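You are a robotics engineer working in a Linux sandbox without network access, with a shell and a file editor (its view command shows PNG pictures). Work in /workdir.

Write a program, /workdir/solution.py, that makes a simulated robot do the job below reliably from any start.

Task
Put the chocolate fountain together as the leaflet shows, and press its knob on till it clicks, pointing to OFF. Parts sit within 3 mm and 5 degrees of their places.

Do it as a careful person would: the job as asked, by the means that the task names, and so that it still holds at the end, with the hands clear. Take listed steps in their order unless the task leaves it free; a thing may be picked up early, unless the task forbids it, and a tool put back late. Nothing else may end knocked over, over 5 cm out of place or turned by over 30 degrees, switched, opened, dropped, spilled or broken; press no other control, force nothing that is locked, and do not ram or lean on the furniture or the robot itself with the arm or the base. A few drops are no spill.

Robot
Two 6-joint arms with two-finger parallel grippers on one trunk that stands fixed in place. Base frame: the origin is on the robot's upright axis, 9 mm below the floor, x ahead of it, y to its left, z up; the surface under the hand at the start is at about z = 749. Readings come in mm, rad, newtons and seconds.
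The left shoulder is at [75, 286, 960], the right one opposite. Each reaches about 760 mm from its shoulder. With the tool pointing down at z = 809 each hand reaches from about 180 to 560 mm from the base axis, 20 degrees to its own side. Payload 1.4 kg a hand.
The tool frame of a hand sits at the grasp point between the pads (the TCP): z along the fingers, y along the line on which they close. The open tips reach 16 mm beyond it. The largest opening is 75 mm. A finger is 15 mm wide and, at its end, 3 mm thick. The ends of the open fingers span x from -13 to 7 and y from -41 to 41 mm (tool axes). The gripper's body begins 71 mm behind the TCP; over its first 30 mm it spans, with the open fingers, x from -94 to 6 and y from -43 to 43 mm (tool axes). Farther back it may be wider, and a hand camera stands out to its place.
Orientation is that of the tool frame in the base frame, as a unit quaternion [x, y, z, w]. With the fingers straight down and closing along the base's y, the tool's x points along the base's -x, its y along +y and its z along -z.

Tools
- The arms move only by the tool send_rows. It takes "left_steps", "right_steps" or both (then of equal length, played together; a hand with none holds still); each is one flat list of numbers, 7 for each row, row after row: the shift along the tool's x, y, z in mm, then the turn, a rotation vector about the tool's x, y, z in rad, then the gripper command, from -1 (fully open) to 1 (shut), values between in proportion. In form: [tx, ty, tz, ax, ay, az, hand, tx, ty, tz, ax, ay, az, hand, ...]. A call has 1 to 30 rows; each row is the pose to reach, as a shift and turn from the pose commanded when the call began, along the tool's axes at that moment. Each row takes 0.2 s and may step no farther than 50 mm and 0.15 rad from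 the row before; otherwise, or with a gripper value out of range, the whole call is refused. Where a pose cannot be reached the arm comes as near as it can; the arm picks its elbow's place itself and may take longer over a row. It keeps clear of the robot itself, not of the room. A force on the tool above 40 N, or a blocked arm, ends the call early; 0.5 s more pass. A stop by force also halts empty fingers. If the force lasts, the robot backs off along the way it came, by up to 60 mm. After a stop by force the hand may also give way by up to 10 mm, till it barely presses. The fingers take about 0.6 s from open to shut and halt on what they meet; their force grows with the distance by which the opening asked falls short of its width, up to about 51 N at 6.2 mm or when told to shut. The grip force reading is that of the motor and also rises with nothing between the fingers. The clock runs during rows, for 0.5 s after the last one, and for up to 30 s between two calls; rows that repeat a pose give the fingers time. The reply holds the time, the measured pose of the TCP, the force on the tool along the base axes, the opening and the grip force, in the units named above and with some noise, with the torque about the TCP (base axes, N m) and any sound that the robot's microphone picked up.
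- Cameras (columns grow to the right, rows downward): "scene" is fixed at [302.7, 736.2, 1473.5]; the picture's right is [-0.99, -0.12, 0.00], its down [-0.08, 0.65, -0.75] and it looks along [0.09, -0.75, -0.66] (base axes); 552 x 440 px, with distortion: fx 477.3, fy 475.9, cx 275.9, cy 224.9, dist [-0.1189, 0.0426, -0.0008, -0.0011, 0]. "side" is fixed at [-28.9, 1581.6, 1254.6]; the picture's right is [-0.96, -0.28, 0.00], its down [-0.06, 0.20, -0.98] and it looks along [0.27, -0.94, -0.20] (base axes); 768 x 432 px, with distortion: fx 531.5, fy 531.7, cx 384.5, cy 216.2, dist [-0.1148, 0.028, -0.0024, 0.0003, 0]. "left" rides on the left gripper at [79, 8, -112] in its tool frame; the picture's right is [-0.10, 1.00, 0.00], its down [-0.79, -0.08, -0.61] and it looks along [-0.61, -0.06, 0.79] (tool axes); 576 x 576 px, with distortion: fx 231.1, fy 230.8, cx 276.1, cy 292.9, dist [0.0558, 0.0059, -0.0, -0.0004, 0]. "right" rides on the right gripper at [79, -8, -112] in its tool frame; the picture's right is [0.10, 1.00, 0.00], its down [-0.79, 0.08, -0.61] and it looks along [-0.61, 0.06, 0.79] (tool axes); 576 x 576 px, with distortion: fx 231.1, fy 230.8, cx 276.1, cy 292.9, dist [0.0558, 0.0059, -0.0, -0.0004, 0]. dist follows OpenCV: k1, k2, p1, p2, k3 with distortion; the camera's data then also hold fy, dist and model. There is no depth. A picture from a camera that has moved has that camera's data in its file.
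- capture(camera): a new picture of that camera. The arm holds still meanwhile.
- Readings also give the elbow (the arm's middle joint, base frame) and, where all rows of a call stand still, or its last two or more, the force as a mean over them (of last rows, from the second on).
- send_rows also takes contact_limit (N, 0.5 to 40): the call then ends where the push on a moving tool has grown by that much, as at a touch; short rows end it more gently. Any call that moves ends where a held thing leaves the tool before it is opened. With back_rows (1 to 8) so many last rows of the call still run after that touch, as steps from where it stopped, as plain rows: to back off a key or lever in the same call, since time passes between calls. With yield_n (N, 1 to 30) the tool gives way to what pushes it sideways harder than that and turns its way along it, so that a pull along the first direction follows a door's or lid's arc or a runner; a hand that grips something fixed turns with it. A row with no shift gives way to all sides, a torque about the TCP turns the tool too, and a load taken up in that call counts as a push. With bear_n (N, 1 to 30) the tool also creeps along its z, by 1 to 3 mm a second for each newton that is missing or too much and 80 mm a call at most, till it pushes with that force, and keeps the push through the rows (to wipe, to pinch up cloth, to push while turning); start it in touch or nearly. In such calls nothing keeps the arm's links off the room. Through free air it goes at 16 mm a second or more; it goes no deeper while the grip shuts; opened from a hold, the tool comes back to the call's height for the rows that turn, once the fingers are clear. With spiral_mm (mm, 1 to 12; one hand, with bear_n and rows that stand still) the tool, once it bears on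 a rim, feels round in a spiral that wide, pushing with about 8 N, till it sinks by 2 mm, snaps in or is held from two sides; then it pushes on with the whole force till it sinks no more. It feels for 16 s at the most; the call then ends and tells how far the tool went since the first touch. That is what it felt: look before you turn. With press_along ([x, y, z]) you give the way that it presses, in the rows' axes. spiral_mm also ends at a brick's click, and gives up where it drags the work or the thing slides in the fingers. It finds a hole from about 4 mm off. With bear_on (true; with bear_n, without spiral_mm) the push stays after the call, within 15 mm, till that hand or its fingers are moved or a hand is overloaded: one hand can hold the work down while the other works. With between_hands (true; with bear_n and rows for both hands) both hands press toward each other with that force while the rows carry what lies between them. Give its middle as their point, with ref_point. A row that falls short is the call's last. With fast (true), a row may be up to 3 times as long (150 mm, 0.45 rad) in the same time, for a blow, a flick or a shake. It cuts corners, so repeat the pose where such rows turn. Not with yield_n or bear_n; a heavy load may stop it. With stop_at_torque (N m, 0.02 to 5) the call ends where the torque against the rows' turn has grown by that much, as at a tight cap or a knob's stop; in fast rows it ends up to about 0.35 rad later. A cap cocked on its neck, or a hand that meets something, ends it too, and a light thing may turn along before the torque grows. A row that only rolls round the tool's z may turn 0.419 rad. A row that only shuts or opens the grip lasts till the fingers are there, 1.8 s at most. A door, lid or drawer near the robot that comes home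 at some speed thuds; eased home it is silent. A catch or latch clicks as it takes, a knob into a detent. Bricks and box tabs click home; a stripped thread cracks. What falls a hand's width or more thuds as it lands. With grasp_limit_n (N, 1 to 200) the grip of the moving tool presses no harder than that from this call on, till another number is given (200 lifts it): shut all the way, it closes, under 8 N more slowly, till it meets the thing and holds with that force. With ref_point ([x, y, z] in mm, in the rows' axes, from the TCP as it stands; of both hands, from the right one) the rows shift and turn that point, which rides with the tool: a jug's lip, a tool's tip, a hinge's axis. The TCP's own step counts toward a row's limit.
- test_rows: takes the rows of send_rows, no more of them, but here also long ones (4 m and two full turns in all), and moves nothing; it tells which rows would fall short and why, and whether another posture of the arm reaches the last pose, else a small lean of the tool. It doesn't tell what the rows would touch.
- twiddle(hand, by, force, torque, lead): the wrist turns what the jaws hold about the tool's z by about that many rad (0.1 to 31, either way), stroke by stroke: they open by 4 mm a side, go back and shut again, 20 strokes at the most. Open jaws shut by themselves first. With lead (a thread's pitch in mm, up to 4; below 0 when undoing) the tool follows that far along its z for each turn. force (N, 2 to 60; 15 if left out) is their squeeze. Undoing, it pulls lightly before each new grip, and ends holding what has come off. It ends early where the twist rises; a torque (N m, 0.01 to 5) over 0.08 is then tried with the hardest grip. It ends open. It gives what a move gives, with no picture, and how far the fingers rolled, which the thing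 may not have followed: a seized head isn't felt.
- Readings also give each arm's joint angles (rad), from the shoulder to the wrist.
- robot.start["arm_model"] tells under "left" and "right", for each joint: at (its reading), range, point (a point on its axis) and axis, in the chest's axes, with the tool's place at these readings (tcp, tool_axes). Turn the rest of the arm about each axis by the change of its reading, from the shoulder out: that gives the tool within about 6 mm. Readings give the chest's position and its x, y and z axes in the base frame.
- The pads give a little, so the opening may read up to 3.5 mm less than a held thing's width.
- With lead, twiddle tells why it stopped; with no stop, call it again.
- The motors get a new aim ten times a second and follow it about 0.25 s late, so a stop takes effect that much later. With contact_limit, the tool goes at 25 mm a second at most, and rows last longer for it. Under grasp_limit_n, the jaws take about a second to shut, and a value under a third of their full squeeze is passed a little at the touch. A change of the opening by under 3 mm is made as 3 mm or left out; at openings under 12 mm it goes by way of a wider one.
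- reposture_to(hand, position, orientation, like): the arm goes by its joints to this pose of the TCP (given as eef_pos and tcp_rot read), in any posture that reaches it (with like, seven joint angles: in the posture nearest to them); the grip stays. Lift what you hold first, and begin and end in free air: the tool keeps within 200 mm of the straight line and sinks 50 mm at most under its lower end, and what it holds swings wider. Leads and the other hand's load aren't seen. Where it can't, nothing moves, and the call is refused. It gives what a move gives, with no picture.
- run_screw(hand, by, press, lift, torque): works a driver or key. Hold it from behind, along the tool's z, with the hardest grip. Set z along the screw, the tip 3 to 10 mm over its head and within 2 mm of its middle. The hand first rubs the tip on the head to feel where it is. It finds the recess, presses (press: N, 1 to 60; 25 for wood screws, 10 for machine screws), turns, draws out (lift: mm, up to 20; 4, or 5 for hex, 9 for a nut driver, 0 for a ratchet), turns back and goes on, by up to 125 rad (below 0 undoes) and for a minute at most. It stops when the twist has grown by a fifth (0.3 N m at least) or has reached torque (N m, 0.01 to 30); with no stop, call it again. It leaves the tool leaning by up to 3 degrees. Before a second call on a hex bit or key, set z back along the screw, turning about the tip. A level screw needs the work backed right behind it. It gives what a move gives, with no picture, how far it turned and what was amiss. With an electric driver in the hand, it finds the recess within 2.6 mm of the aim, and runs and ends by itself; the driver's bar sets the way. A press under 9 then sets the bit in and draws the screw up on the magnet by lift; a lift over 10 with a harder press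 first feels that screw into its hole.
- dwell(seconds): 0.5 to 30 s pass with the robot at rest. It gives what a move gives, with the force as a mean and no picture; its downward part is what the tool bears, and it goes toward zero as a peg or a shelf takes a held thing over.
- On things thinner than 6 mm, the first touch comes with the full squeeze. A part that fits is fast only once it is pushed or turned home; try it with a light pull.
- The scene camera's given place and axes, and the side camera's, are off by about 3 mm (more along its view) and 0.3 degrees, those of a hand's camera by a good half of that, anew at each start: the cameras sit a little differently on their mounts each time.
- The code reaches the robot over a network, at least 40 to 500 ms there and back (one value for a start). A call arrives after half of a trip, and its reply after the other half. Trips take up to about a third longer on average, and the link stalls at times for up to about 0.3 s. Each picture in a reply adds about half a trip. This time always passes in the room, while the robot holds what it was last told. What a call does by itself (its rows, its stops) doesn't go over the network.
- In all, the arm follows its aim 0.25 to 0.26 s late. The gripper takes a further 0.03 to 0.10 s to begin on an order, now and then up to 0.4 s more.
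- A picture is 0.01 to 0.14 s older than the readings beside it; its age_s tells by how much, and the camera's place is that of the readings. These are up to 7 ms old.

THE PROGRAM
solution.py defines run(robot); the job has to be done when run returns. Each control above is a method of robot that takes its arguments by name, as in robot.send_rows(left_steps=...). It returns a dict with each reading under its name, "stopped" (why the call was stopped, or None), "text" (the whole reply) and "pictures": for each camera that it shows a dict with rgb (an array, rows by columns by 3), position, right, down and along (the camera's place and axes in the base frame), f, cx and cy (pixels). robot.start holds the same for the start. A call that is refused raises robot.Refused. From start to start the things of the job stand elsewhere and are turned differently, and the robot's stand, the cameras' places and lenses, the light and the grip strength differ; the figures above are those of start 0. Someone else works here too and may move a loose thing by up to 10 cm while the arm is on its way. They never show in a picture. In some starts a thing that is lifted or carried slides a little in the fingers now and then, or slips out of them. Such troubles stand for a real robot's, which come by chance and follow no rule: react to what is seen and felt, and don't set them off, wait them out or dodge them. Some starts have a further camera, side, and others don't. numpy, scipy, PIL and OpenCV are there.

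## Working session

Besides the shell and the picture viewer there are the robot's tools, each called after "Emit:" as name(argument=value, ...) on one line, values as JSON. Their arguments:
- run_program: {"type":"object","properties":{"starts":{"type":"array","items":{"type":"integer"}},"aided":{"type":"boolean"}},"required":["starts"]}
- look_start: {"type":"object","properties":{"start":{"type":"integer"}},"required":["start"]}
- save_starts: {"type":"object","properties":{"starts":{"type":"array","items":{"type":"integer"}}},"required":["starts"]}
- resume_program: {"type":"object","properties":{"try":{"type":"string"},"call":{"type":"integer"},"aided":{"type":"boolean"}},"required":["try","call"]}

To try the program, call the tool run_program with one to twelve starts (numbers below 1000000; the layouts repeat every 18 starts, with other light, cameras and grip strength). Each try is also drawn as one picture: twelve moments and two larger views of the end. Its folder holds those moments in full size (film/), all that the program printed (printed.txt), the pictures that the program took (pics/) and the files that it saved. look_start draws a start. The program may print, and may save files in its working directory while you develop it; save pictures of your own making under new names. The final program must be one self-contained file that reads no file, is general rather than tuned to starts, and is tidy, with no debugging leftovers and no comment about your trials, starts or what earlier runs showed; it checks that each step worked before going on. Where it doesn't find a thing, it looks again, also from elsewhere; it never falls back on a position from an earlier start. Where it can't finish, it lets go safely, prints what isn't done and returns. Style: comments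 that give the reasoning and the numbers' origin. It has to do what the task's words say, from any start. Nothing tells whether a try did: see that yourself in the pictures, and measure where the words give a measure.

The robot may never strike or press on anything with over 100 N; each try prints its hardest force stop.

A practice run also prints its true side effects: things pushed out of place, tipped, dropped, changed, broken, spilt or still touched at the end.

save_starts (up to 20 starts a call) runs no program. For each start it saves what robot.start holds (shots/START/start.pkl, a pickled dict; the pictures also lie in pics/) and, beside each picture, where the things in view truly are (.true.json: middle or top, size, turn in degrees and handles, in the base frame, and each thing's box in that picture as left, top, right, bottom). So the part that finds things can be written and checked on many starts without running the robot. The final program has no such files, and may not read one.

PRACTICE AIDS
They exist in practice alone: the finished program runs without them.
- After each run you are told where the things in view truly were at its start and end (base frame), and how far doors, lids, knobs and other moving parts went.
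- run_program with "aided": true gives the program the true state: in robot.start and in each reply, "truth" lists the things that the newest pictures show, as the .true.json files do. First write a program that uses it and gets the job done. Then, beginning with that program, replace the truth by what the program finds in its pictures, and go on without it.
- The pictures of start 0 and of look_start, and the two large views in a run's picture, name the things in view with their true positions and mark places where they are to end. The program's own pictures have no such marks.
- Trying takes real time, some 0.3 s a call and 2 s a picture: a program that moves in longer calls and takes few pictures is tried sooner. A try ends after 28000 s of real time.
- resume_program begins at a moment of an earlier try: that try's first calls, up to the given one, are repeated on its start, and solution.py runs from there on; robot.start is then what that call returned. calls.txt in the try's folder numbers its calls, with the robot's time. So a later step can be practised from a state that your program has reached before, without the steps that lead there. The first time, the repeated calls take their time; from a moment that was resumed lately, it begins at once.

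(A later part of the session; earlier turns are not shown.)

```bash
cd /workdir && cat src/a_geometry.py src/b_parts.py
```

```text
import copy
import itertools

import cv2
import numpy as np
from scipy.spatial import ConvexHull
from scipy.spatial.transform import Rotation

UP = np.array([0.0, 0.0, 1.0])
SIDES = ("left", "right")
OTHER = {"left": "right", "right": "left"}


class Trouble(Exception):
    """A step did not work out; the caller looks again and decides what to do."""


# ---------------------------------------------------------------- poses (4 x 4, mm and rad)

def turn(axis, angle):
    """Rotation about x, y or z (axis 0, 1, 2); angle may be an array."""
    angle = np.asarray(angle, float)
    R = np.zeros(angle.shape + (3, 3))
    i, j = (axis + 1) % 3, (axis + 2) % 3
    R[..., axis, axis] = 1
    R[..., i, i] = R[..., j, j] = np.cos(angle)
    R[..., j, i] = np.sin(angle)
    R[..., i, j] = -R[..., j, i]
    return R


def rotation(vector):
    return Rotation.from_rotvec(vector).as_matrix()


def rotvec(R):
    return Rotation.from_matrix(R).as_rotvec()


def pose(p=(0, 0, 0), R=np.eye(3)):
    p = np.asarray(p, float)
    T = np.zeros(np.broadcast_shapes(p.shape[:-1], R.shape[:-2]) + (4, 4))
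    T[..., :3, :3], T[..., :3, 3], T[..., 3, 3] = R, p, 1
    return T


def inverse(T):
    R = np.swapaxes(T[..., :3, :3], -1, -2)
    return pose(-(R @ T[..., :3, 3:])[..., 0], R)


def apply(T, points):
    """Points (n, 3) or (3,) through one pose, or (n, 3) through k poses to (k, n, 3)."""
    points = np.asarray(points, float)
    if T.ndim == 2:
        return points @ T[:3, :3].T + T[:3, 3]
    return points @ np.swapaxes(T[:, :3, :3], 1, 2) + T[:, None, :3, 3]


def shifted(T, by):
    return pose(by) @ T


def spun(T, point, angle):
    """A pose turned about the vertical through a point."""
    return pose(point, turn(2, angle)) @ shifted(T, -point)


def unit(v):
    return v / (np.linalg.norm(v, axis=-1, keepdims=True) + 1e-12)


def wrap(angle):
    return (angle + np.pi) % (2 * np.pi) - np.pi


def heading(v):
    return np.arctan2(v[1], v[0])


def level(angle):
    return np.array([np.cos(angle), np.sin(angle), 0.0])


def swing(a, b):
    """The least rotation that takes direction a to direction b."""
    axis = np.cross(a, b)
    return rotation(unit(axis) * np.arctan2(np.linalg.norm(axis), a @ b))


def lean(T):
    """Degrees between a pose's z axis and the vertical."""
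    return np.degrees(np.arccos(np.clip(T[2, 2], -1, 1)))


def pointing(yaw, pitch):
    """Tool axes with the fingers raised by pitch degrees from straight down, toward heading yaw."""
    return turn(2, yaw) @ turn(1, np.pi - np.radians(pitch))


def first(row):
    return row[0]


HEADINGS = pose(R=turn(2, np.radians(np.arange(0, 360, 7.5))))


# ---------------------------------------------------------------- the arm
# Lengths and ranges are those of robot.start["arm_model"]. Joints are taken as (yaw, shoulder,
# elbow, wrist pitch, wrist yaw, roll) in the right arm's sense; the left arm reads mirrored.

ROOT = {"left": np.array([60.0, 300.0, 960.0]), "right": np.array([60.0, -300.0, 960.0])}
SHOULDER, UPPER_ARM, FOREARM, WRIST = 20.0, 264.0, 252.24, 74.0
FOREARM_BEND = 0.2402
WRIST_TO_TCP = np.array([44.0, 0.0, 166.3])
Q_LOW = np.array([-2.5, -1.536, 0.42, -1.536, -1.536, -2.059])  # the elbow stays short of straight
Q_HIGH = np.array([2.5, 2.059, 3.054, 1.536, 1.536, 2.059])


def joints_from_reading(side, angles):
    s = -1 if side == "left" else 1
    return np.array([s * angles[0], angles[1], angles[3], angles[4],
                     s * (angles[5] - np.pi / 2), s * angles[6]])


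def chain(side, q):
    """A point on each joint's axis, the axes and the tool's pose, for joints q (..., 6)."""
    Z = turn(2, q[..., 0])
    out, across = Z[..., 0], Z[..., 1]
    upper = q[..., 1:2]
    fore = upper + q[..., 2:3] - FOREARM_BEND
    hand = upper + q[..., 2:3] + q[..., 3:4]
    points = [ROOT[side] + 0 * out, ROOT[side] + SHOULDER * out]
    for length, angle in ((UPPER_ARM, upper), (FOREARM, fore), (WRIST, hand)):
        points.append(points[-1] + length * (np.sin(angle) * out + np.cos(angle) * UP))
    W = Z @ turn(1, hand[..., 0])
    R = W @ turn(0, q[..., 4]) @ turn(2, q[..., 5])
    axes = [Z[..., 2], across, across, across, W[..., 0], R[..., 2]]
    return np.stack(points + points[-1:], -2), np.stack(axes, -2), pose(points[-1] + R @ WRIST_TO_TCP, R)


def forward(side, q):
    return chain(side, q)[2]


def backward(side, T):
    """Joints for tool poses (..., 4, 4), elbow up. Beyond reach the elbow comes out straight."""
    w = T[..., :3, 3] - T[..., :3, :3] @ WRIST_TO_TCP - ROOT[side]
    yaw = np.arctan2(w[..., 1], w[..., 0])
    M = turn(2, -yaw) @ T[..., :3, :3]
    hand = (np.arctan2(M[..., 0, 2], M[..., 2, 2]) + 1) % (2 * np.pi) - 1
    r = np.hypot(w[..., 0], w[..., 1]) - SHOULDER - WRIST * np.sin(hand)
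    z = w[..., 2] - WRIST * np.cos(hand)
    bend = np.arccos(np.clip((r * r + z * z - UPPER_ARM ** 2 - FOREARM ** 2) / (2 * UPPER_ARM * FOREARM), -1, 1))
    upper = np.arctan2(r, z) - np.arctan2(FOREARM * np.sin(bend), UPPER_ARM + FOREARM * np.cos(bend))
    elbow = bend + FOREARM_BEND
    return np.stack([yaw, upper, elbow, hand - upper - elbow, -np.arcsin(np.clip(M[..., 1, 2], -1, 1)),
                     np.arctan2(M[..., 1, 0], M[..., 1, 1])], -1)


def joint_room(q):
    """How far (rad) the joint nearest to its limit is from it; below zero is out of reach."""
    return np.minimum(q - Q_LOW, Q_HIGH - q).min(-1)


def jacobian(side, q, point):
    """6 x 6: shift (mm) of a point that rides with the tool, and the tool's turn, for each rad."""
    points, axes, _ = chain(side, q)
    return np.vstack([np.cross(axes, point - points).T, axes.T])


def joint_loads(side, q, load):
    """N m that the arm's own weight and a load (kg, place in the tool frame) put on each joint."""
    points, axes, T = chain(side, q)
    hand, along = points[..., 4, :], T[..., :3, 2]
    masses = [(1, 1.47, points[..., 1:3, :].mean(-2)), (2, 0.98, points[..., 2:4, :].mean(-2)),  # usual for such arms
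              (3, 0.47, hand - 55 * axes[..., 4, :]), (4, 0.4, hand + 5 * along), (5, 0.7, hand + 75 * along),
              (5, load[0], T[..., :3, :3] @ load[1] + T[..., :3, 3])]
    lever = sum((np.arange(6) <= last)[:, None] * kg * (at[..., None, :] - points) for last, kg, at in masses)
    return 9.81e-3 * (axes[..., 1] * lever[..., 0] - axes[..., 0] * lever[..., 1])
# ---------------------------------------------------------------- the parts and the hand

class Shape:
    """A part in its own frame: origin in the middle of its foot, z up its axis.

    outline: (radius, height, how sharp a ring it shows there) along its section; blocks: (low, high) corners of
    what is not round; bulk: the section to keep clear of, where that is not the outline.
    """

    CELL, BORDER = 0.5, 64.0

    def __init__(self, outline, kg=0.0, blocks=(), bulk=None):
        self.outline = np.array(outline, float)
        self.blocks = [np.array(b, float) for b in blocks]
        self.bulk = np.array(bulk or outline, float)[:, :2]
        self.kg = kg
        self.radius = self.bulk[:, 0].max()
        self.height = max([self.bulk[:, 1].max()] + [b[1, 2] for b in self.blocks])
        self.span = max([self.radius] + [np.hypot(*np.abs(b[:, :2]).max(0)) for b in self.blocks])
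        free = np.ones((int((self.height + 2 * self.BORDER) / self.CELL),
                        int((self.radius + self.BORDER) / self.CELL)), np.uint8)
        cv2.fillPoly(free, [np.round((self.bulk + [0, self.BORDER]) / self.CELL).astype(np.int32)], 0)
        self.field = self.CELL * (cv2.distanceTransform(free, cv2.DIST_L2, 5)
                                  - cv2.distanceTransform(1 - free, cv2.DIST_L2, 5))
        skin = []
        for a, b in zip(self.bulk, np.roll(self.bulk, -1, 0)):
            for r, z in np.linspace(a, b, int(np.linalg.norm(b - a) / 22) + 1, endpoint=False):
                around = np.linspace(0, 2 * np.pi, int(r / 3) + 4, endpoint=False)
                skin += [(r * np.cos(t), r * np.sin(t), z) for t in around]
        self.skin = np.array(skin + [corner for b in self.blocks for corner in itertools.product(*b.T)])
        self.lines = [np.array(pair) for b in self.blocks for pair in itertools.combinations(itertools.product(*b.T), 2)
                      if np.count_nonzero(np.subtract(*pair)) == 1]

    def distance(self, X):
        """From points in the part's frame to its surface; it tops out at BORDER."""
        rows = np.clip((X[:, 2] + self.BORDER) / self.CELL + 0.5, 0, self.field.shape[0] - 1).astype(int)
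        cols = np.clip(np.hypot(X[:, 0], X[:, 1]) / self.CELL + 0.5, 0, self.field.shape[1] - 1).astype(int)
        return np.min([self.field[rows, cols]] + [box_distance(X, *b) for b in self.blocks], 0)

    def hides(self, X, eye):
        """Which points lie behind the part for an eye (all in the part's frame)."""
        d = unit(eye - X)[:, None] + 1e-9
        x, y, z = (X[:, None, i] for i in range(3))
        (r0, z0), (r1, z1) = self.outline[:-1, :2].T, self.outline[1:, :2].T
        flat = z0 == z1
        t = (z0 - z) / d[..., 2]
        r = np.hypot(x + t * d[..., 0], y + t * d[..., 1])
        hit = flat & (t > 0.3) & ((r - r0) * (r - r1) < 0)
        # Every other stretch of the outline is a cone; the ray meets it where a t^2 + 2 b t + c = 0.
        taper = (r1 - r0) / (z1 - z0 + flat)
        radius, growth = r0 + taper * (z - z0), taper * d[..., 2]
        a = d[..., 0] ** 2 + d[..., 1] ** 2 - growth ** 2
        b = x * d[..., 0] + y * d[..., 1] - radius * growth
        square = b * b - a * (x * x + y * y - radius ** 2)
        for sign in (-1, 1):
            t = (sign * np.sqrt(np.maximum(square, 0)) - b) / a
            hit |= ~flat & (square > 1e-3) & (t > 0.3) & ((z + t * d[..., 2] - z0) * (z + t * d[..., 2] - z1) <= 0)
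        return np.any([hit.any(1)] + [behind_planes(X, eye, box_planes(*b)) for b in self.blocks], 0)

    def edges(self, eye, focal):
        """Points some 4 pixels apart on the edges that an eye sees, their directions, and their sharpness."""
        pitch = 4 * np.linalg.norm(eye) / focal
        off_axis, X, along, trust = np.hypot(*eye[:2]), [], [], []
        lines = [(a, b, 1.0) for a, b in self.lines]
        for (r, z, sharp), (r1, z1, _) in zip(self.outline, np.roll(self.outline, -1, 0)):
            if sharp:
                ring = turn(2, np.linspace(0, 2 * np.pi, int(np.clip(2 * np.pi * r / pitch, 10, 70)), endpoint=False))
                X += [r * ring[..., 0] + z * UP]
                along += [ring[..., 1]]
                trust += [sharp] * len(ring)
            graze = (r + (r1 - r) / max(z1 - z, 1e-9) * (eye[2] - z)) / off_axis
            if z1 > z + 5 and abs(graze) < 1:  # a wall, seen edge-on at two places
                for out in (level(heading(eye) + sign * np.arccos(graze)) for sign in (-1, 1)):
                    lines.append((r * out + z * UP, r1 * out + z1 * UP, 1.0))
        for a, b, sharp in lines:
            n = int(np.clip(np.linalg.norm(np.cross(b - a, unit(eye - a))) / pitch, 1, 14))
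            X += [a + (np.arange(n)[:, None] + 0.5) / n * (b - a)]
            along += [np.tile(unit(b - a), (n, 1))]
            trust += [sharp] * n
        shown = ~self.hides(np.vstack(X), eye)
        return np.vstack(X)[shown], np.vstack(along)[shown], np.array(trust)[shown]


def box_planes(low, high):
    return np.block([[np.eye(3), -high[:, None]], [-np.eye(3), low[:, None]]])


def behind_planes(X, eye, planes):
    """Which points a convex solid hides from an eye."""
    outside = X @ planes[:, :3].T + planes[:, 3]
    rate = (eye - X) @ planes[:, :3].T + 1e-9
    enters = np.where(rate < 0, -outside / rate, 0.003).max(1)
    return np.maximum(enters, 0.003) < np.where(rate > 0, -outside / rate, 1).min(1)


def ray_distance(X, eye, centres):
    """How near the line from each point to the eye comes to each centre: (points, centres)."""
    rays, to = X - eye, centres - eye
    length = (rays * rays).sum(1)[:, None]
    t = np.clip(rays @ to.T / length, 0, 1)
    return np.sqrt(np.maximum((to * to).sum(1) - 2 * t * (rays @ to.T) + t * t * length, 0))


def box_distance(X, low, high):
    d = np.maximum(low - X, X - high)
    return np.linalg.norm(np.maximum(d, 0), axis=-1) + np.minimum(d.max(-1), 0)


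def tube(h, kg):
    return Shape([(17.5, 0, 0), (21, 0, 1), (21, h - 30, 1), (17, h - 30, 1), (17, h - 1.5, 1), (15.5, h, 0),
                  (13.4, h, 1), (13.4, 14, 0), (17.5, 14, 0)], kg)


def tier(r, h, kg):
    return Shape([(r, 0, 1), (23, h - 13, 1), (23, h, 1), (17.4, h, 1), (17.4, h - 16, 0), (r - 4, 0, 0)], kg)


# Sizes in mm, from fitting these outlines to close pictures taken from many sides.
SHAPES = {
    "base": Shape([(0, 0, 0), (80, 0, 0.3), (73, 68, 0.4), (50, 73, 0), (17, 75, 1), (17, 95.5, 1), (15.5, 97, 0),
                   (4, 97, 0), (4, 128.2, 1), (0, 129, 0)], blocks=[((70, -36, 0), (160, 36, 30))]),
    "shaft": Shape([(0, 0, 0), (8, 0, 0), (8, 2, 1), (3, 2, 0), (3, 10, 0), (0, 10, 0)]),
    "peg": Shape([(0, 0, 0), (30, 0, 0), (30, 9, 1), (4, 10, 0), (4, 36, 0), (0, 36, 0)]),
    "basin": Shape([(17.5, 0, 1), (75, 0, 0), (93, 21, 0.6), (93, 40, 1), (89.5, 40, 1), (89.5, 21, 0), (74, 4, 0),
                    (17.5, 4, 1)], 0.25),
    "auger": Shape([(0, 0, 0), (11, 0, 1), (11, 34, 1), (5, 34, 0), (5, 192, 0), (0, 192, 0)], 0.03,
                   bulk=[(0, 0), (11, 0), (12, 34), (12, 188), (5, 192), (0, 192)]),
    "long tube": tube(100, 0.1),
    "large tier": tier(66, 36, 0.1),
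    "medium tube": tube(76, 0.07),
    "medium tier": tier(53, 32, 0.07),
    "short tube": tube(60, 0.05),
    "small tier": tier(40, 28, 0.04),
    "crown": Shape([(17.5, 0, 0), (21, 0, 1), (21, 18, 0), (28, 24, 1), (28, 36, 1), (24.8, 36, 1), (24.8, 25, 0),
                    (13.4, 20, 0), (13.4, 14, 0), (17.5, 14, 0)], 0.04),
    "knob": Shape([(0, 0, 0), (16, 0, 1), (16, 6.5, 0.7), (0, 8, 0)], 0.01,
                  blocks=[((-15, -6, 7), (15, 6, 23.7)), ((3, -1.5, 23), (12.5, 1.5, 24))]),  # its fin, its white mark
}
SHAFT_ON_BASE = pose((124, 0, 30))  # the base's x axis points along its panel
AUGER_ON_PEG = pose((0, 0, 10))

# Degrees by which a part can rest tipped over: on each side of its section's hull that bears it.
TIPPED = {"auger": [90], "long tube": [90, 180], "medium tube": [90, 180], "short tube": [90, 180],
          "crown": [74, 180], "knob": [120, 180], "large tier": [180], "medium tier": [180], "small tier": [180]}


def tipped(name, degrees):
    """A part tipped that far, on a level top with its middle over the origin."""
    T = pose(R=turn(0, np.radians(degrees))) @ pose(-UP * SHAPES[name].height / 2)
    rings = (HEADINGS[:, None, :3, ::2] @ SHAPES[name].bulk[..., None]).reshape(-1, 3)
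    return shifted(T, -UP * apply(T, np.vstack([rings, SHAPES[name].skin]))[:, 2].min())


def middle(name, T):
    return apply(T, UP * SHAPES[name].height / 2)


# The robot, measured in its own cameras' pictures. The trunk is a plate and a mast.
TRUNK = [((-80, -440, 790), (165, 440, 853)), ((-70, -35, 850), (0, 35, 1500))]
FINGER = np.unique(ConvexHull([(x, y, z) for z, back, thick in ((17.5, -5, 5), (-50, -94, 23), (-69, -94, 27))
                               for x in (back, 9) for y in (-1, thick)]).equations.round(5), axis=0)
WRIST_BALLS = np.array([(-44, 0, z, 30) for z in (-110, -130, -150, -175)] + [(-85, 0, -100, 16)]  # motors
                       + [(x, 0, -124, 10) for x in (0, 20, 40, 60)]  # the camera's stalk
                       + [(89.5, y, -122.5, 14.5) for y in (-12, 0, 12)])  # the camera


def hand_balls(gap):
    """The hand as balls (x, y, z, radius) in the tool frame."""
    balls = []
    for z in (16, 11, 6, -1, -8, -15, -25, -35, -47, -60):
        back = np.interp(-z, [-16, -6, 15, 35, 50], [-3, -13, -35, -60, -92])
        rib = np.interp(-z, [-16, -6, 15, 35, 69], [3, 4, 8, 15, 25]) / 2
        edge = np.interp(-z, [-16, 25, 60], [3, 7, 16]) / 2  # a finger thins toward its slanted edge
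        for x, r in np.linspace((7.5 - rib, rib), (back + edge, edge), int((7.5 - back) / 14) + 2):
            balls += [(x, s * (gap / 2 + r), min(z, 14.5), r) for s in (-1, 1)]
    balls += [(x, y, -77, 11) for x in np.linspace(-82, -4, 5) for y in np.linspace(-33, 33, 5)]  # rack plate
    return np.vstack([balls, WRIST_BALLS])


def hand_planes(gap):
    """The two fingers and the rack plate as convex solids in the tool frame."""
    finger = FINGER @ pose((0, -gap / 2, 0))
    return [finger, finger * [1, -1, 1, 1], box_planes(np.array([-94, -50, -90]), np.array([8, 50, -60]))]


def link_balls(points, axes):
    """Upper arm, forearm and wrist as balls, for k postures: centres (k, n, 3) and radii."""
    shoulder, elbow, wrist, hand = (points[:, i] for i in (1, 2, 3, 4))
    centres = [shoulder + t * (elbow - shoulder) for t in (0.4, 0.6, 0.8, 1)]
    centres += [elbow + t * (wrist - elbow) for t in (0.2, 0.4, 0.6, 0.8, 1)]
    centres += [hand - 62 * axes[:, 4], (hand + wrist) / 2 - 40 * axes[:, 4]]
    return np.stack(centres, 1), np.array([45, 45, 45, 55, 70, 62, 52, 45, 42, 35, 35], float)
```

```bash
cd /workdir && cat src/e_vision.py
```

```text
# ---------------------------------------------------------------- matching outlines to pictures
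# The parts are mirror steel and take on the colours of the room, so only their edges are used.

def edge_field(image, blur):
    """Per pixel, strength (0 to 1) times the cosine and sine of twice the gradient's direction."""
    gx, gy = cv2.Sobel(image, -1, 1, 0, scale=0.125), cv2.Sobel(image, -1, 0, 1, scale=0.125)
    xx, yy, xy = (cv2.transform(a * b, np.ones((1, 3))) for a, b in ((gx, gx), (gy, gy), (gx, gy)))
    total = xx + yy + 0.025 ** 2  # wood grain and camera noise stay under this gradient
    return cv2.GaussianBlur(np.dstack([(xx - yy) / total, 2 * xy / total]), (0, 0), blur)


def sample(image, uv, how=cv2.INTER_LINEAR):
    uv = np.clip(uv, -9, 9999).astype(np.float32)
    return cv2.remap(image, uv[..., 0], uv[..., 1], how)


def doubled(normals):
    return np.stack([normals[..., 0] ** 2 - normals[..., 1] ** 2, 2 * normals[..., 0] * normals[..., 1]], -1)


class View:
    """One picture, with the arms as they stood when it was taken."""

    def __init__(self, world, camera, picture):
        self.world, self.camera = world, camera
        self.arms = {side: copy.copy(arm) for side, arm in world.arms.items()}
        self.focal = np.array([picture["f"], picture.get("fy", picture["f"])])
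        self.centre = np.array([picture["cx"], picture["cy"]])
        self.dist = picture.get("dist", [0] * 5)
        rgb = np.asarray(picture["rgb"], np.float32)[:365 if camera in SIDES else None]  # then comes the hand's body
        self.image = cv2.GaussianBlur(np.sqrt(rgb / 255), (0, 0), 0.6)
        self.fields, self.seen = {}, {}

    def share(self, *names, points=20):
        """The share of these parts' edge points that were found; nan if too few are in sight to tell."""
        shares, counts = np.transpose([self.seen.get(name, (0, 0)) for name in names])
        return shares @ counts / counts.sum() if counts.sum() >= points else np.nan

    def eye(self):
        return self.world.frame(self.camera + " camera", self.arms)[0]

    def field(self, blur):
        if blur not in self.fields:
            self.fields[blur] = edge_field(self.image, blur)
        return self.fields[blur]

    def project(self, X, eye):
        Y = (X - eye[:3, 3].astype(X.dtype)) @ eye[:3, :3].astype(X.dtype)
        depth = np.maximum(Y[..., 2], 0.3 * np.hypot(Y[..., 0], Y[..., 1]) + 1e-6)
        x, y = Y[..., 0] / depth, Y[..., 1] / depth
        k1, k2, p1, p2, k3 = self.dist
        r = np.minimum(x * x + y * y, 3.2 if self.camera in SIDES else 1)  # the lens model ends at the corners
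        g = 1 + r * (k1 + r * (k2 + r * k3))
        return np.stack([x * g + 2 * p1 * x * y + p2 * (r + 2 * x * x),
                         y * g + p1 * (r + 2 * y * y) + 2 * p2 * x * y], -1) * self.focal + self.centre

    def within(self, uv):
        return ((uv > 4) & (uv < np.array(self.image.shape[1::-1]) - 5)).all(-1)

    def robot_solids(self):
        """What of the robot can get in the way: convex pieces (as planes) and balls."""
        solids, balls = [box_planes(*np.array(box)) for box in TRUNK], []
        for side, arm in self.arms.items():
            points, axes, T = self.world.links(side, arm.q[None])
            solids += [planes @ inverse(T[0]) for planes in hand_planes(arm.gap)]
            if side != self.camera:
                centres, radii = link_balls(points, axes)
                balls += [np.c_[centres[0], radii], np.c_[apply(T[0], WRIST_BALLS[:, :3]), WRIST_BALLS[:, 3] + 4]]
        return solids, np.vstack(balls)

    def covers(self):
        return (*self.robot_solids(), {name: self.world.frame(name, self.arms)[0] for name in self.world.parts()})

    def shows(self, W, eye, covers, but=None):
        """Which points are in the picture, and behind neither the robot nor a part."""
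        solids, balls, parts = covers
        at, shown = eye[:3, 3], self.within(self.project(W, eye))
        for planes in solids:
            shown[shown] = ~behind_planes(W[shown], at, planes)
        shown[shown] = (ray_distance(W[shown], at, balls[:, :3]) > balls[:, 3]).all(1)
        names = [name for name in parts if name != but]
        passes = ray_distance(W, at, np.reshape([middle(name, parts[name]) for name in names], (-1, 3)))
        for name, distance in zip(names, passes.T):
            near = shown & (distance < np.hypot(SHAPES[name].span, SHAPES[name].height / 2))
            if near.any():
                shown[near] = ~SHAPES[name].hides(apply(inverse(parts[name]), W[near]), apply(inverse(parts[name]), at))
        return shown

    def outline(self, name, T, eye, covers):
        """The edge points of a part at T that show: in its own frame, in the picture, and their normals there."""
        X, along, trust = SHAPES[name].edges(apply(inverse(T), eye[:3, 3]), self.focal[0])
        shown = self.shows(apply(T, X), eye, covers, name)
        uv = self.project(apply(T, X[shown]), eye)
        tangent = unit(self.project(apply(T, (X + 0.1 * along)[shown]), eye) - uv)
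        return X[shown], uv, tangent[:, ::-1] * [-1, 1], trust[shown]

    def agreement(self, uv, normals, blur=0.6):
        """For each of k sets of points (k, n, 2): how well the picture's edges run through them, up to 1."""
        return (sample(self.field(blur), uv) * doubled(normals).astype(np.float32)).sum(2).mean(1)

    def nearest_edges(self, uv, normals, reach):
        """The edge nearest to each point along its normal, and how clear it is (0 to 1)."""
        t = np.arange(-reach - 1, reach + 1.01, 0.25)
        line, along = uv[:, None] + t[:, None] * normals[:, None], (normals[:, ::-1] * [1, -1])[:, None]
        colours = sum(sample(self.image, line + k * along, cv2.INTER_CUBIC) for k in (-1, 0, 1)) / 3
        step, t = np.linalg.norm(colours[:, 4:] - colours[:, :-4], axis=2), t[3:-3]
        before, here, after = step[:, :-2], step[:, 1:-1], step[:, 2:]
        merit = ((here > before) & (here >= after)) * np.minimum(here, 0.08) * np.exp(-1.4 * (t / reach) ** 2)
        best = np.arange(len(uv)), merit.argmax(1)
        a, b, c = before[best], here[best], after[best]
        found = uv + (t[best[1]] + 0.25 * np.clip(0.5 * (a - c) / (a - 2 * b + c - 1e-9), -1, 1))[:, None] * normals
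        parallel = (unit(sample(self.field(0.6), found[None])[0]) * doubled(normals)).sum(1) > 0.6
        return found, np.clip((b - 0.015) / 0.04, 0, 1) * parallel * (merit[best] > 0)

    def relative(self, name):
        """How a part moves against the camera for each unknown."""
        return self.world.frame(name, self.arms)[1] - self.world.frame(self.camera + " camera", self.arms)[1]

    def search(self, names, P):
        """Where these parts may be several pixels from their believed places, shifts the belief to the
        best match among thousands of guesses, drawn ever closer round the best ones.
        P is the doubt to draw from; what is left of it once they are pinned down is given back."""
        world, eye, covers = self.world, self.eye(), self.covers()
        outlines = {name: self.outline(name, covers[2][name], eye, covers) for name in names}
        if sum(len(o[0]) for o in outlines.values()) < 12:
            return P
        rng = np.random.default_rng(0)
        W = np.vstack([apply(covers[2][name], o[0]) for name, o in outlines.items()])
        some = rng.permutation(len(W))[:220]
        W, normals = W[some], np.vstack([o[2] for o in outlines.values()])[some]
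        B, pivot = self.relative(max(names, key=lambda name: len(outlines[name][0]))), W.mean(0)
        B[:3] += np.cross(B[3:].T, pivot).T
        spread = np.linalg.cholesky(B @ P @ B.T + 1e-12 * np.eye(6))

        def pixels(guesses):
            moves = guesses @ spread.T
            return self.project(apply(pose(pivot + moves[:, :3], rotation(moves[:, 3:])), W - pivot).astype(np.float32), eye)

        doubt = np.sqrt(((pixels(np.eye(6)) - pixels(np.zeros((1, 6)))) ** 2).sum((0, 2)).mean())
        if doubt < 1.5:
            return P
        count = int(np.clip(100 * doubt, 300, 1200))
        guesses = np.vstack([np.zeros(6), rng.normal(size=(3 * count, 6))])
        for stage, blur in enumerate([b for b in (5, 4, 3, 3, 2, 2, 1.3) if b < doubt / 1.5] + [1.3, 0.6]):
            merit = self.agreement(pixels(guesses), normals, blur) * np.exp(-0.006 * (guesses ** 2).sum(1))
            best = guesses[np.argsort(-merit)[:25]]
            guesses = np.vstack([best, best[rng.integers(0, 25, count)] + 0.6 * (
                best[rng.integers(0, 25, count)] - best[rng.integers(0, 25, count)]) * rng.random((count, 1))
                + rng.normal(size=(count, 6)) * 0.35 * 0.7 ** stage * rng.random((count, 1))])
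        gain = np.linalg.solve(spread, B @ P).T
        world.x = world.x + gain @ best[0]
        return P - 0.999 * gain @ gain.T

    def absorb(self, groups=(), weight=1.0):
        """Corrects the belief by this picture. Gives, for each part in sight, the share of its edge
        points that were found and their number. groups: lists of parts to search for first."""
        world = self.world
        world.renew_play(self.arms)
        believed, names, P = world.x.copy(), world.parts(), world.P
        for group in groups:
            P = self.search(group, P)
        for reach in (3.5, 2.2, 1.5, 1.5):
            eye, covers, matches, seen = self.eye(), self.covers(), {}, {}
            for name in names:
                X, uv, normals, trust = self.outline(name, covers[2][name], eye, covers)
                if len(X) >= 8:
                    found, clear = self.nearest_edges(uv, normals, reach)
                    share = np.average(clear * (np.linalg.norm(found - uv, axis=1) < 0.8 * reach), weights=trust)
                    seen[name] = share, len(X)
                    if share > 0.25:  # clutter gives up to about 0.3, a true match 0.5 and more
                        matches[name] = X, found, normals, clear * trust ** 2 * min(4 * share - 1, 1)
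            names = list(seen)
            for _ in range(3):
                H, g = self.evidence(matches, reach / 2.5)
                blend = np.eye(len(g)) + weight * world.P @ H
                world.x = world.x + np.linalg.solve(blend, weight * world.P @ g + believed - world.x)
        P = np.linalg.solve(blend, world.P)
        world.P = (P + P.T) / 2
        return seen

    def evidence(self, matches, scatter):
        """The normal equations that the matched edge points give for the unknowns."""
        world = self.world
        eye, C = world.frame(self.camera + " camera", self.arms)
        H, g = np.zeros_like(world.P), np.zeros_like(world.x)
        for name, (X, found, normals, clear) in matches.items():
            T, A = world.frame(name, self.arms)
            W = apply(T, X)
            uv = self.project(W + 0.01 * np.eye(4, 3)[:, None], eye)
            miss = ((found - uv[3]) * normals).sum(1)
            slope = ((uv[:3] - uv[3]) * normals).sum(2).T / 0.01
            J = np.c_[slope, np.cross(W, slope)]
            # An edge is good to 0.4 pixels, but neighbours err together: a part counts as 20 points at most.
            w = clear / (1 + (miss / scatter) ** 2) ** 2 / 0.4 ** 2 * min(1, 20 / (clear.sum() + 1))
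            H += (A - C).T @ (J.T * w @ J) @ (A - C)
            g += (A - C).T @ (J.T @ (w * miss))
        return H, g


# ---------------------------------------------------------------- finding parts on the table

# What tells the heading of the parts that are not round: points that are lighter than their partners.
MARKS = {"base": ([(x, y, 0) for x in (105, 125, 145) for y in (-58, 58)] + [(182, -20, 0), (182, 20, 0)],  # the table ...
                  [(x, y, 30.5) for x in (105, 125, 145) for y in (-28, 28)] + [(153, -20, 30.5), (153, 20, 30.5)]),  # the panel
         "knob": ([(x, 0, 24.5) for x in (5, 8, 11)], [(-x, 0, 24.5) for x in (5, 8, 11)])}


class TableMap:
    """Several pictures laid onto level planes over a patch of the table, where rings are circles."""

    CELL = 1.5

    def __init__(self, world, views, low, high):
        self.world, self.views = world, [(view, view.eye(), view.covers()) for view in views]
        x, y = np.meshgrid(*(np.arange(a, b, self.CELL) for a, b in zip(low, high)))
        self.places = np.dstack([x, y, 0 * x + world.where("table")[2, 3]]).astype(np.float32)
        self.fields = {}

    def blend(self, height, measure):
        """The mean over the pictures of measure(picture laid on the plane); near ones count more."""
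        X = self.places + np.float32([0, 0, height])
        few, total, weights = X[3::6, 3::6], 0, 0.02
        for view, eye, covers in self.views:
            shown = view.shows(few.reshape(-1, 3), eye, covers).reshape(few.shape[:2])
            weight = shown * np.minimum(view.focal[0] / np.linalg.norm(few - eye[:3, 3], axis=2), 1) ** 2
            weight = cv2.resize(cv2.erode(weight.astype(np.float32), None), X.shape[1::-1])[..., None]
            flat = sample(view.image, view.project(X, eye))
            usual = np.median(flat[3::6, 3::6][shown | ~shown.any()], axis=0)  # the table's own colour
            total, weights = total + weight * measure(flat, usual), weights + weight
        return total / weights

    def ring(self, radius, height):
        if height not in self.fields:
            self.fields[height] = self.blend(height, lambda flat, _: edge_field(flat, 0.8))
        n = int(radius / self.CELL) + 3
        out = np.dstack(np.meshgrid(np.arange(-n, n + 1), np.arange(-n, n + 1)))
        band = np.exp(-(np.linalg.norm(out, axis=2) - radius / self.CELL) ** 2)
        kernel = doubled(unit(out)) * (band / band.sum())[..., None]
        return sum(cv2.filter2D(self.fields[height][..., i], -1, kernel[..., i]) for i in (0, 1))

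    def stands_out(self, name, height):
        """How far the colour is from the table's: toward red for the knob, any way for the others."""
        def measure(flat, usual):
            if name == "knob":
                return (flat / (flat.sum(2, keepdims=True) + 0.1) - usual / (usual.sum() + 0.1)) @ np.float32([[1], [-1], [0]])
            return np.minimum(np.linalg.norm(flat - usual, axis=2, keepdims=True), 0.2)
        return self.blend(height, measure)[..., 0]

    def patch(self, field, name, T):
        """How much more of a field lies within the outline from above of a part at T than round it."""
        n = int((max(SHAPES[name].span, SHAPES[name].height / 2) + 25) / self.CELL)
        corners = cv2.convexHull(np.round(apply(T, SHAPES[name].skin)[:, :2] / self.CELL + n).astype(np.int32))
        inner = cv2.fillConvexPoly(np.zeros((2 * n + 1, 2 * n + 1), np.float32), corners, 1)
        outer = cv2.dilate(inner, cv2.getStructuringElement(cv2.MORPH_ELLIPSE, (21, 21))) - inner
        return cv2.filter2D(field, -1, inner / inner.sum() - 1.5 * outer / outer.sum())

    def peaks(self, votes, count):
        cells = np.argwhere(votes == cv2.dilate(votes, np.ones((9, 9))))
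        return [tuple(cell) for cell in cells[np.argsort(-votes[tuple(cells.T)])[:count]]]

    def guesses(self, name, fallen):
        """Lists of poses that are worth trying, one list for each likely place, and how far off they may be."""
        shape = SHAPES[name]
        spins = HEADINGS[::{"base": 1, "knob": 2}.get(name, len(HEADINGS))]
        if name not in ("knob", "auger"):  # by the rings that nothing overhangs
            votes = sum(np.sqrt(r) * self.ring(r, z) for r, z, sharp in shape.outline if sharp and shape.hides(
                r * HEADINGS[:, :3, 0] + z * UP, np.array([2e3, 0, 1e4])).mean() < 0.3)
            for cell in self.peaks(votes, 3 if name == "base" else 8):
                yield pose(self.places[cell]) @ spins, 3 + 5 * (name == "base")
        if name == "auger":
            yield [self.world.where("peg") @ AUGER_ON_PEG], 1
        tilts = [0] * (name in ("knob", "auger")) + TIPPED.get(name, []) * fallen
        field = self.stands_out(name, 0.8 * min(shape.radius, 25)) if tilts else None
        for tilt in tilts:
            rests = (HEADINGS if tilt % 180 else spins) @ tipped(name, tilt)
            votes = np.array([self.patch(field, name, T) for T in rests])
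            for cell in self.peaks(votes.max(0), 3 if name == "knob" else 6):
                yield pose(self.places[cell]) @ rests[np.argsort(-votes[:, cell[0], cell[1]])[:int(1200 / shape.height)]], 9

    def contrast(self, name, T):
        """How much lighter (in green) a part's light marks are than its dark ones; hidden ones add nothing."""
        total, weights = 0.0, 1e-9
        for view, eye, (solids, balls, parts) in self.views:
            W = apply(T, np.vstack(MARKS[name]))
            shown = view.shows(W, eye, (solids, balls, {**parts, name: T})).reshape(2, -1)
            if shown.any(1).all():
                light, dark = sample(view.image, view.project(W, eye)[None])[0, :, 1].reshape(2, -1)
                weight = (view.focal[0] / np.linalg.norm(T[:3, 3] - eye[:3, 3])) ** 2
                total += weight * np.mean((np.median(light[shown[0]]) - dark) * shown[1])
                weights += weight
        return total / weights

    def match(self, name, T, reach):
        """How well the whole outline fits near pose T (about 0.6 for a true one), and where best."""
        steps = np.linspace(-reach, reach, 9 if reach > 7 else 7)
        shifts = np.array(list(itertools.product(steps, steps, [0])), np.float32)
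        total, weights = np.zeros(len(shifts)), 3.0
        for view, eye, covers in self.views:
            X, _, normals, _ = view.outline(name, T, eye, covers)
            if len(X):
                weight = len(X) * min(view.focal[0] / np.linalg.norm(T[:3, 3] - eye[:3, 3]), 1)
                total += weight * view.agreement(view.project(np.float32(apply(T, X)) + shifts[:, None], eye), normals)
                weights += weight
        T = shifted(T, shifts[total.argmax()])
        return total.max() / weights + (0.5 * self.contrast(name, T) if name in MARKS else 0), T

    def refine(self, name, poses, reach):
        best = [self.match(name, T, reach) for T in poses]
        for kept, step, reach in ((3, 0.04, 3), (1, 0.014, 1.5)) if len(poses) > 1 else ():
            best = [self.match(name, spun(T, middle(name, T), k * step), reach)
                    for _, T in sorted(best, key=first)[-kept:] for k in range(-2, 3)]
        return max(best, key=first)

    def find(self, names, fallen=False):
        """(score, name, pose) for each part, best first; no two are put in the same place."""
        found = [(*self.refine(name, *guess), name) for name in names for guess in self.guesses(name, fallen)]
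        taken = {name: self.world.where(name) for name in self.world.held_by("table")}
        for score, T, name in sorted(found, key=first, reverse=True):
            if name not in taken and not any(overlap(name, T, other, U) for other, U in taken.items()):
                taken[name] = T
                yield score, name, T


def overlap(name, T, other, U):
    if {name, other} == {"auger", "peg"}:
        return False
    axes = [apply(at, np.outer(np.linspace(0.2, 0.8, 7), UP * SHAPES[part].height))[:, :2] for part, at in ((name, T), (other, U))]
    return np.linalg.norm(axes[0][:, None] - axes[1], axis=2).min() < 0.7 * (SHAPES[name].radius + SHAPES[other].radius)
```

```bash
cd /workdir && cat src/c_arm.py src/d_world.py
```

```text
# ---------------------------------------------------------------- driving a soft arm with friction

class Arm:
    """One arm, driven joint by joint in the frame of its own readings.

    A joint stays where it is until its aim is farther off than friction over stiffness: its lag.
    So a long move leads each aim by that lag. The last millimetres are made by shaking the aims
    to and fro by a little over the lag, less and less, which leaves each joint in the middle.
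    """

    STIFFNESS = np.array([80.0, 80.0, 80.0, 10.0, 10.0, 10.0])  # N m/rad: torque read over aim error
    LAG = np.array([0.005, 0.022, 0.016, 0.019, 0.013, 0.011])  # rad: aim less reading in slow sweeps
    DROOP = np.array([0, 0.0045, 0.0013, 0.0015, 0, 0])  # rad: reading less aim after shaking ...
    RISE = np.array([0, 0.0004, 0, 0, 0, 0])  # ... and this much less for each N m of the arm's own weight
    SHAKE = LAG * [1, 1, -1, 1, -1, -1]  # with these signs the joints' swings nearly cancel at the tool
    EMPTY = (0.0, np.zeros(3))

    def __init__(self, robot, side):
        self.robot, self.side = robot, side
        self.clicks = 0
        self.note(robot.start)
        self.aim = self.q.copy()
        self.grip = -1.0
        self.load = self.EMPTY  # kg, and where in the tool frame
        self.trim = np.zeros(6)  # what the joints were last seen to hang beyond that
        self.push = np.zeros(6)  # how far the aims are put beyond the joints in order to press
        self.travelled = np.zeros(6)

    def note(self, reply):
        """Joint readings are rounded to 0.1 degree, the TCP's to 0.1 mm: let the TCP refine them."""
        side = self.side
        self.reply = reply
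        q = joints_from_reading(side, reply[side + "_joint angles"])
        T = forward(side, q)
        R = Rotation.from_quat(reply[side + "_tcp_rot"]).as_matrix()
        miss = np.r_[reply[side + "_eef_pos"] - T[:3, 3], rotvec(R @ T[:3, :3].T)]
        scale = np.array([0.06] * 3 + [0.0006] * 3)
        J = jacobian(side, q, T[:3, 3]) / scale[:, None]
        self.q = q + np.linalg.solve(J.T @ J + np.eye(6) / 0.0006 ** 2, J.T @ (miss / scale))
        self.gap = reply[side + "_finger_gap"]
        self.clicks += any(sound in str(reply.get("heard")) for sound in ("click", "snap"))
        self.force = np.array(reply[side + "_wrist_force"])

    def resting(self, q):
        """The aim under which joints at q feel no pull."""
        droop = self.trim + self.DROOP - self.RISE * joint_loads(self.side, q, self.EMPTY)
        return q + self.push - droop - give(self.side, q, self.load)

    def send(self, aims):
        """Plays joint aims as rows, split where a step is over a row's 50 mm or 0.15 rad."""
        rows, last = [], self.aim
        for aim in np.clip(aims, Q_LOW + 0.005, Q_HIGH - 0.005):
            step = inverse(forward(self.side, last)) @ forward(self.side, aim)
            n = int(max(np.linalg.norm(step[:3, 3]) / 46, np.linalg.norm(rotvec(step[:3, :3])) / 0.13)) + 1
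            rows += [last + (aim - last) * (k + 1) / n for k in range(n)]
            last = aim
        while rows:
            steps = inverse(forward(self.side, self.aim)) @ forward(self.side, np.array(rows[:30]))
            turns = rotvec(steps[:, :3, :3])
            wide = np.nonzero(np.linalg.norm(turns, axis=1) > 1.5)[0]  # rotation vectors stretch beyond
            n = wide[0] if len(wide) else len(steps)
            flat = np.c_[steps[:n, :3, 3], turns[:n], np.full(n, self.grip)].ravel().tolist()
            try:
                self.note(self.robot.send_rows(**{self.side + "_steps": flat}))
            except self.robot.Refused as refusal:
                raise Trouble(f"the {self.side} arm refused to move: {refusal}") from None
            self.aim, rows = rows[n - 1], rows[n:]
            if self.reply["stopped"] or "out of reach" in self.reply["text"]:
                why = self.reply["stopped"] or "out of reach"
                self.regain_aim()
                raise Trouble(f"the {self.side} arm was stopped: {why}")

    def regain_aim(self):
        """A call that ends early leaves the aim unknown; only reposture_to sets it outright."""
        for rise in (0, 8, 20, 40):
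            self.aim = backward(self.side, shifted(forward(self.side, self.resting(self.q)), rise * UP))
            T = forward(self.side, self.aim)
            try:
                self.note(self.robot.reposture_to(
                    hand=self.side, position=T[:3, 3].tolist(), like=self.reply[self.side + "_joint angles"],
                    orientation=Rotation.from_matrix(T[:3, :3]).as_quat().tolist()))
                return
            except self.robot.Refused:
                self.aim = self.resting(self.q)

    def follow(self, path):
        """Takes the joints along path (one row each) and leaves them at rest at its end."""
        steps = np.diff(np.vstack([self.q, path]), axis=0)
        travel = np.abs(steps).sum(0)
        self.travelled = self.travelled + travel
        self.trim = self.trim * np.exp(-travel.max() / 0.5)
        # A joint with next to no way to go is not led: it would only jump past its place.
        aims = self.resting(path) + 0.9 * self.LAG * np.sign(steps) * (travel > 0.003)
        self.send(np.vstack([aims, aims[-1], aims[-1], self.resting(path[-1])]))

    def shake(self, path, joints=1, swings=9, free=True):
        """Shakes the joints along path (two rows each), then lets the shaking die away at its end."""
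        size = np.r_[np.full(len(path) - 1, 1.6), np.linspace(1.7, 1.0, swings)]
        path = np.vstack([path] + [path[-1]] * (swings - 1))
        rest = self.resting(path)
        swung = rest + (size * (-1) ** np.arange(len(size))[::-1])[:, None] * self.SHAKE * joints
        self.travelled = self.travelled + np.abs(path[-1] - self.q) + 0.005 * joints
        self.send(np.stack([swung, rest], 1).reshape(-1, 6))
        if free:
            self.trim = self.trim + 0.6 * np.clip(self.q - path[-1], -0.012, 0.012) * joints

    def set_gap(self, mm):
        self.grip = float(np.clip(1 - mm / 37.5, -1, 1))
        self.send([self.aim] * 2)


def give(side, q, load):
    """How far the joints give under a load; aims that far beyond them press down with its weight."""
    return (joint_loads(side, q, load) - joint_loads(side, q, Arm.EMPTY)) / Arm.STIFFNESS
# ---------------------------------------------------------------- what is believed to be where

class World:
    """A Kalman filter over a tree of frames: table, parts, cameras and the two arms.

    The hands are up to 6 degrees from where they are read, so every picture also calibrates the
    arm that took it: its mount, each joint's offset, its sag under weight, and its play, which is
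    drawn afresh whenever the joint moves. A frame has six unknowns: a shift and a turn away from
    its anchor, both along its parent's axes.
    """

    PLAY = np.array([0.002, 0.001, 0.001, 0.002, 0.0025, 0.0025])  # rad left over once the rest is fitted

    def __init__(self, arms, pictures):
        self.arms = arms
        self.x, self.P = np.zeros(0), np.zeros((0, 0))
        self.slot, self.parent, self.anchor = {}, {}, {}
        self.travelled = {side: np.zeros(6) for side in SIDES}
        self.unseen = 205.0  # the height of the tallest part that has yet to be found
        self.covered = np.zeros((0, 2))
        self.put("table", None, pose(740 * UP), [0, 0, 10, 0, 0, 0])
        for side in SIDES:
            self.put(side + " root", None, pose(ROOT[side]), [10, 8, 8, 0.012, 0.02, 0.005])
            self.reset(side + " offsets", [0.02, 0.02, 0.03, 0.06, 0.06, 0.04])
            self.reset(side + " sag", [0, 0.0007, 0.001, 0.004, 0.004, 0.004])
            self.x[self.slot[side + " sag"]] = [0, 0.001, 0.0005, 0.008, 0.008, 0.008]  # rad for each N m
            self.reset(side + " play", self.PLAY)
            mount = inverse(forward(side, arms[side].q)) @ camera_pose(pictures[side])
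            self.put(side + " camera", side, mount, [1.2] * 3 + [0.003] * 3)
        for name in set(pictures) - set(SIDES):
            self.put(name + " camera", None, camera_pose(pictures[name]), [3] * 3 + [0.005] * 3)
        self.first_doubt = self.P.copy()

    def relax(self, share):
        """Gives the calibration a share of its first doubt back, so that a bad match does not stick."""
        n = len(self.first_doubt)
        self.P[:n, :n] += share ** 2 * self.first_doubt

    def reset(self, name, doubt):
        if name not in self.slot:
            self.slot[name] = slice(len(self.x), len(self.x) + 6)
            self.x, self.P = np.pad(self.x, (0, 6)), np.pad(self.P, (0, 6))
        s = self.slot[name]
        self.x[s] = self.P[s] = self.P[:, s] = 0
        self.loosen(name, doubt)

    def loosen(self, name, doubt):
        self.P[self.slot[name], self.slot[name]] += np.diag(np.square(doubt))

    def put(self, name, parent, at, doubt):
        self.parent[name], self.anchor[name] = parent, at
        self.reset(name, doubt)

    def renew_play(self, arms):
        for side in SIDES:
            s = self.slot[side + " play"]
            kept = np.exp(-np.abs(arms[side].travelled - self.travelled[side]) / 0.01)
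            self.travelled[side] = arms[side].travelled
            self.x[s] *= kept
            self.P[s] *= kept[:, None]
            self.P[:, s] *= kept
            self.loosen(side + " play", self.PLAY * np.sqrt(1 - kept ** 2))

    def local(self, name):
        x, at = self.x[self.slot[name]], self.anchor[name]
        return pose(at[:3, 3] + x[:3], rotation(x[3:]) @ at[:3, :3])

    def frame(self, name, arms=None):
        """A frame's pose, and its motion (shift at the origin, turn) for each unknown: 6 x n."""
        if name is None:
            return np.eye(4), np.zeros((6, len(self.x)))
        if name in SIDES:
            arm = (arms or self.arms)[name]
            A = self.frame(name + " root")[1]
            points, axes, T = self.links(name, arm.q, arm.load)
            motion = np.vstack([np.cross(points, axes).T, axes.T])
            A[:, self.slot[name + " offsets"]] = A[:, self.slot[name + " play"]] = motion
            A[:, self.slot[name + " sag"]] = motion * joint_loads(name, arm.q, arm.load)
            return T, A
        above, A = self.frame(self.parent[name], arms)
        T, R = above @ self.local(name), above[:3, :3]
        A[:, self.slot[name]] = np.block([[R, np.cross(T[:3, 3], R.T).T], [0 * R, R]])
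        return T, A

    def where(self, name):
        return self.frame(name)[0]

    def mount(self, side):
        return self.local(side + " camera")

    def parts(self):
        return [name for name in SHAPES if self.bottom(name) in self.parent]

    def bottom(self, name):
        """The lowest part of the stack that a part is in."""
        return self.bottom(self.parent[name]) if self.parent.get(name) in SHAPES else name

    def stack(self, bottom):
        return [name for name in SHAPES if self.bottom(name) == bottom]

    def held_by(self, parent):
        return [name for name in self.parts() if self.parent[name] == parent]

    def poses(self):
        return {name: self.where(name) for name in self.parts()}

    def patch(self, more=np.zeros((0, 2))):
        """The sides of the patch of table on which parts have been seen."""
        for name in self.held_by("table"):
            self.covered = np.vstack([self.covered, apply(self.where(name), SHAPES[name].skin)[:, :2]])
            self.covered = self.covered[ConvexHull(self.covered).vertices]
        return ConvexHull(np.vstack([self.covered, more])).equations

    def fence(self):
        """The same with the robot's own plate taken in."""
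        return self.patch(list(itertools.product(*np.transpose(TRUNK[0])[:2])))

    def joint_error(self, side, q, load=None):
        offsets, sag, play = (self.x[self.slot[side + kind]] for kind in (" offsets", " sag", " play"))
        return offsets + play + sag * joint_loads(side, q, load or self.arms[side].load)

    def links(self, side, q, load=None):
        """Like chain, but where the arm truly is when its joints read q."""
        points, axes, T = chain(side, q + self.joint_error(side, q, load))
        G = self.local(side + " root") @ pose(-ROOT[side])
        return apply(G, points), axes @ G[:3, :3].T, G @ T

    def joints(self, side, T):
        """What the joints have to read for the tool to be truly at T."""
        true = backward(side, pose(ROOT[side]) @ inverse(self.local(side + " root")) @ T)
        q = true - self.joint_error(side, true - self.x[self.slot[side + " offsets"]])
        return true - self.joint_error(side, q)


def camera_pose(picture):
    axes = np.array([picture["right"], picture["down"], picture["along"]], float).T
    return pose(picture["position"], Rotation.from_matrix(axes).as_matrix())
```

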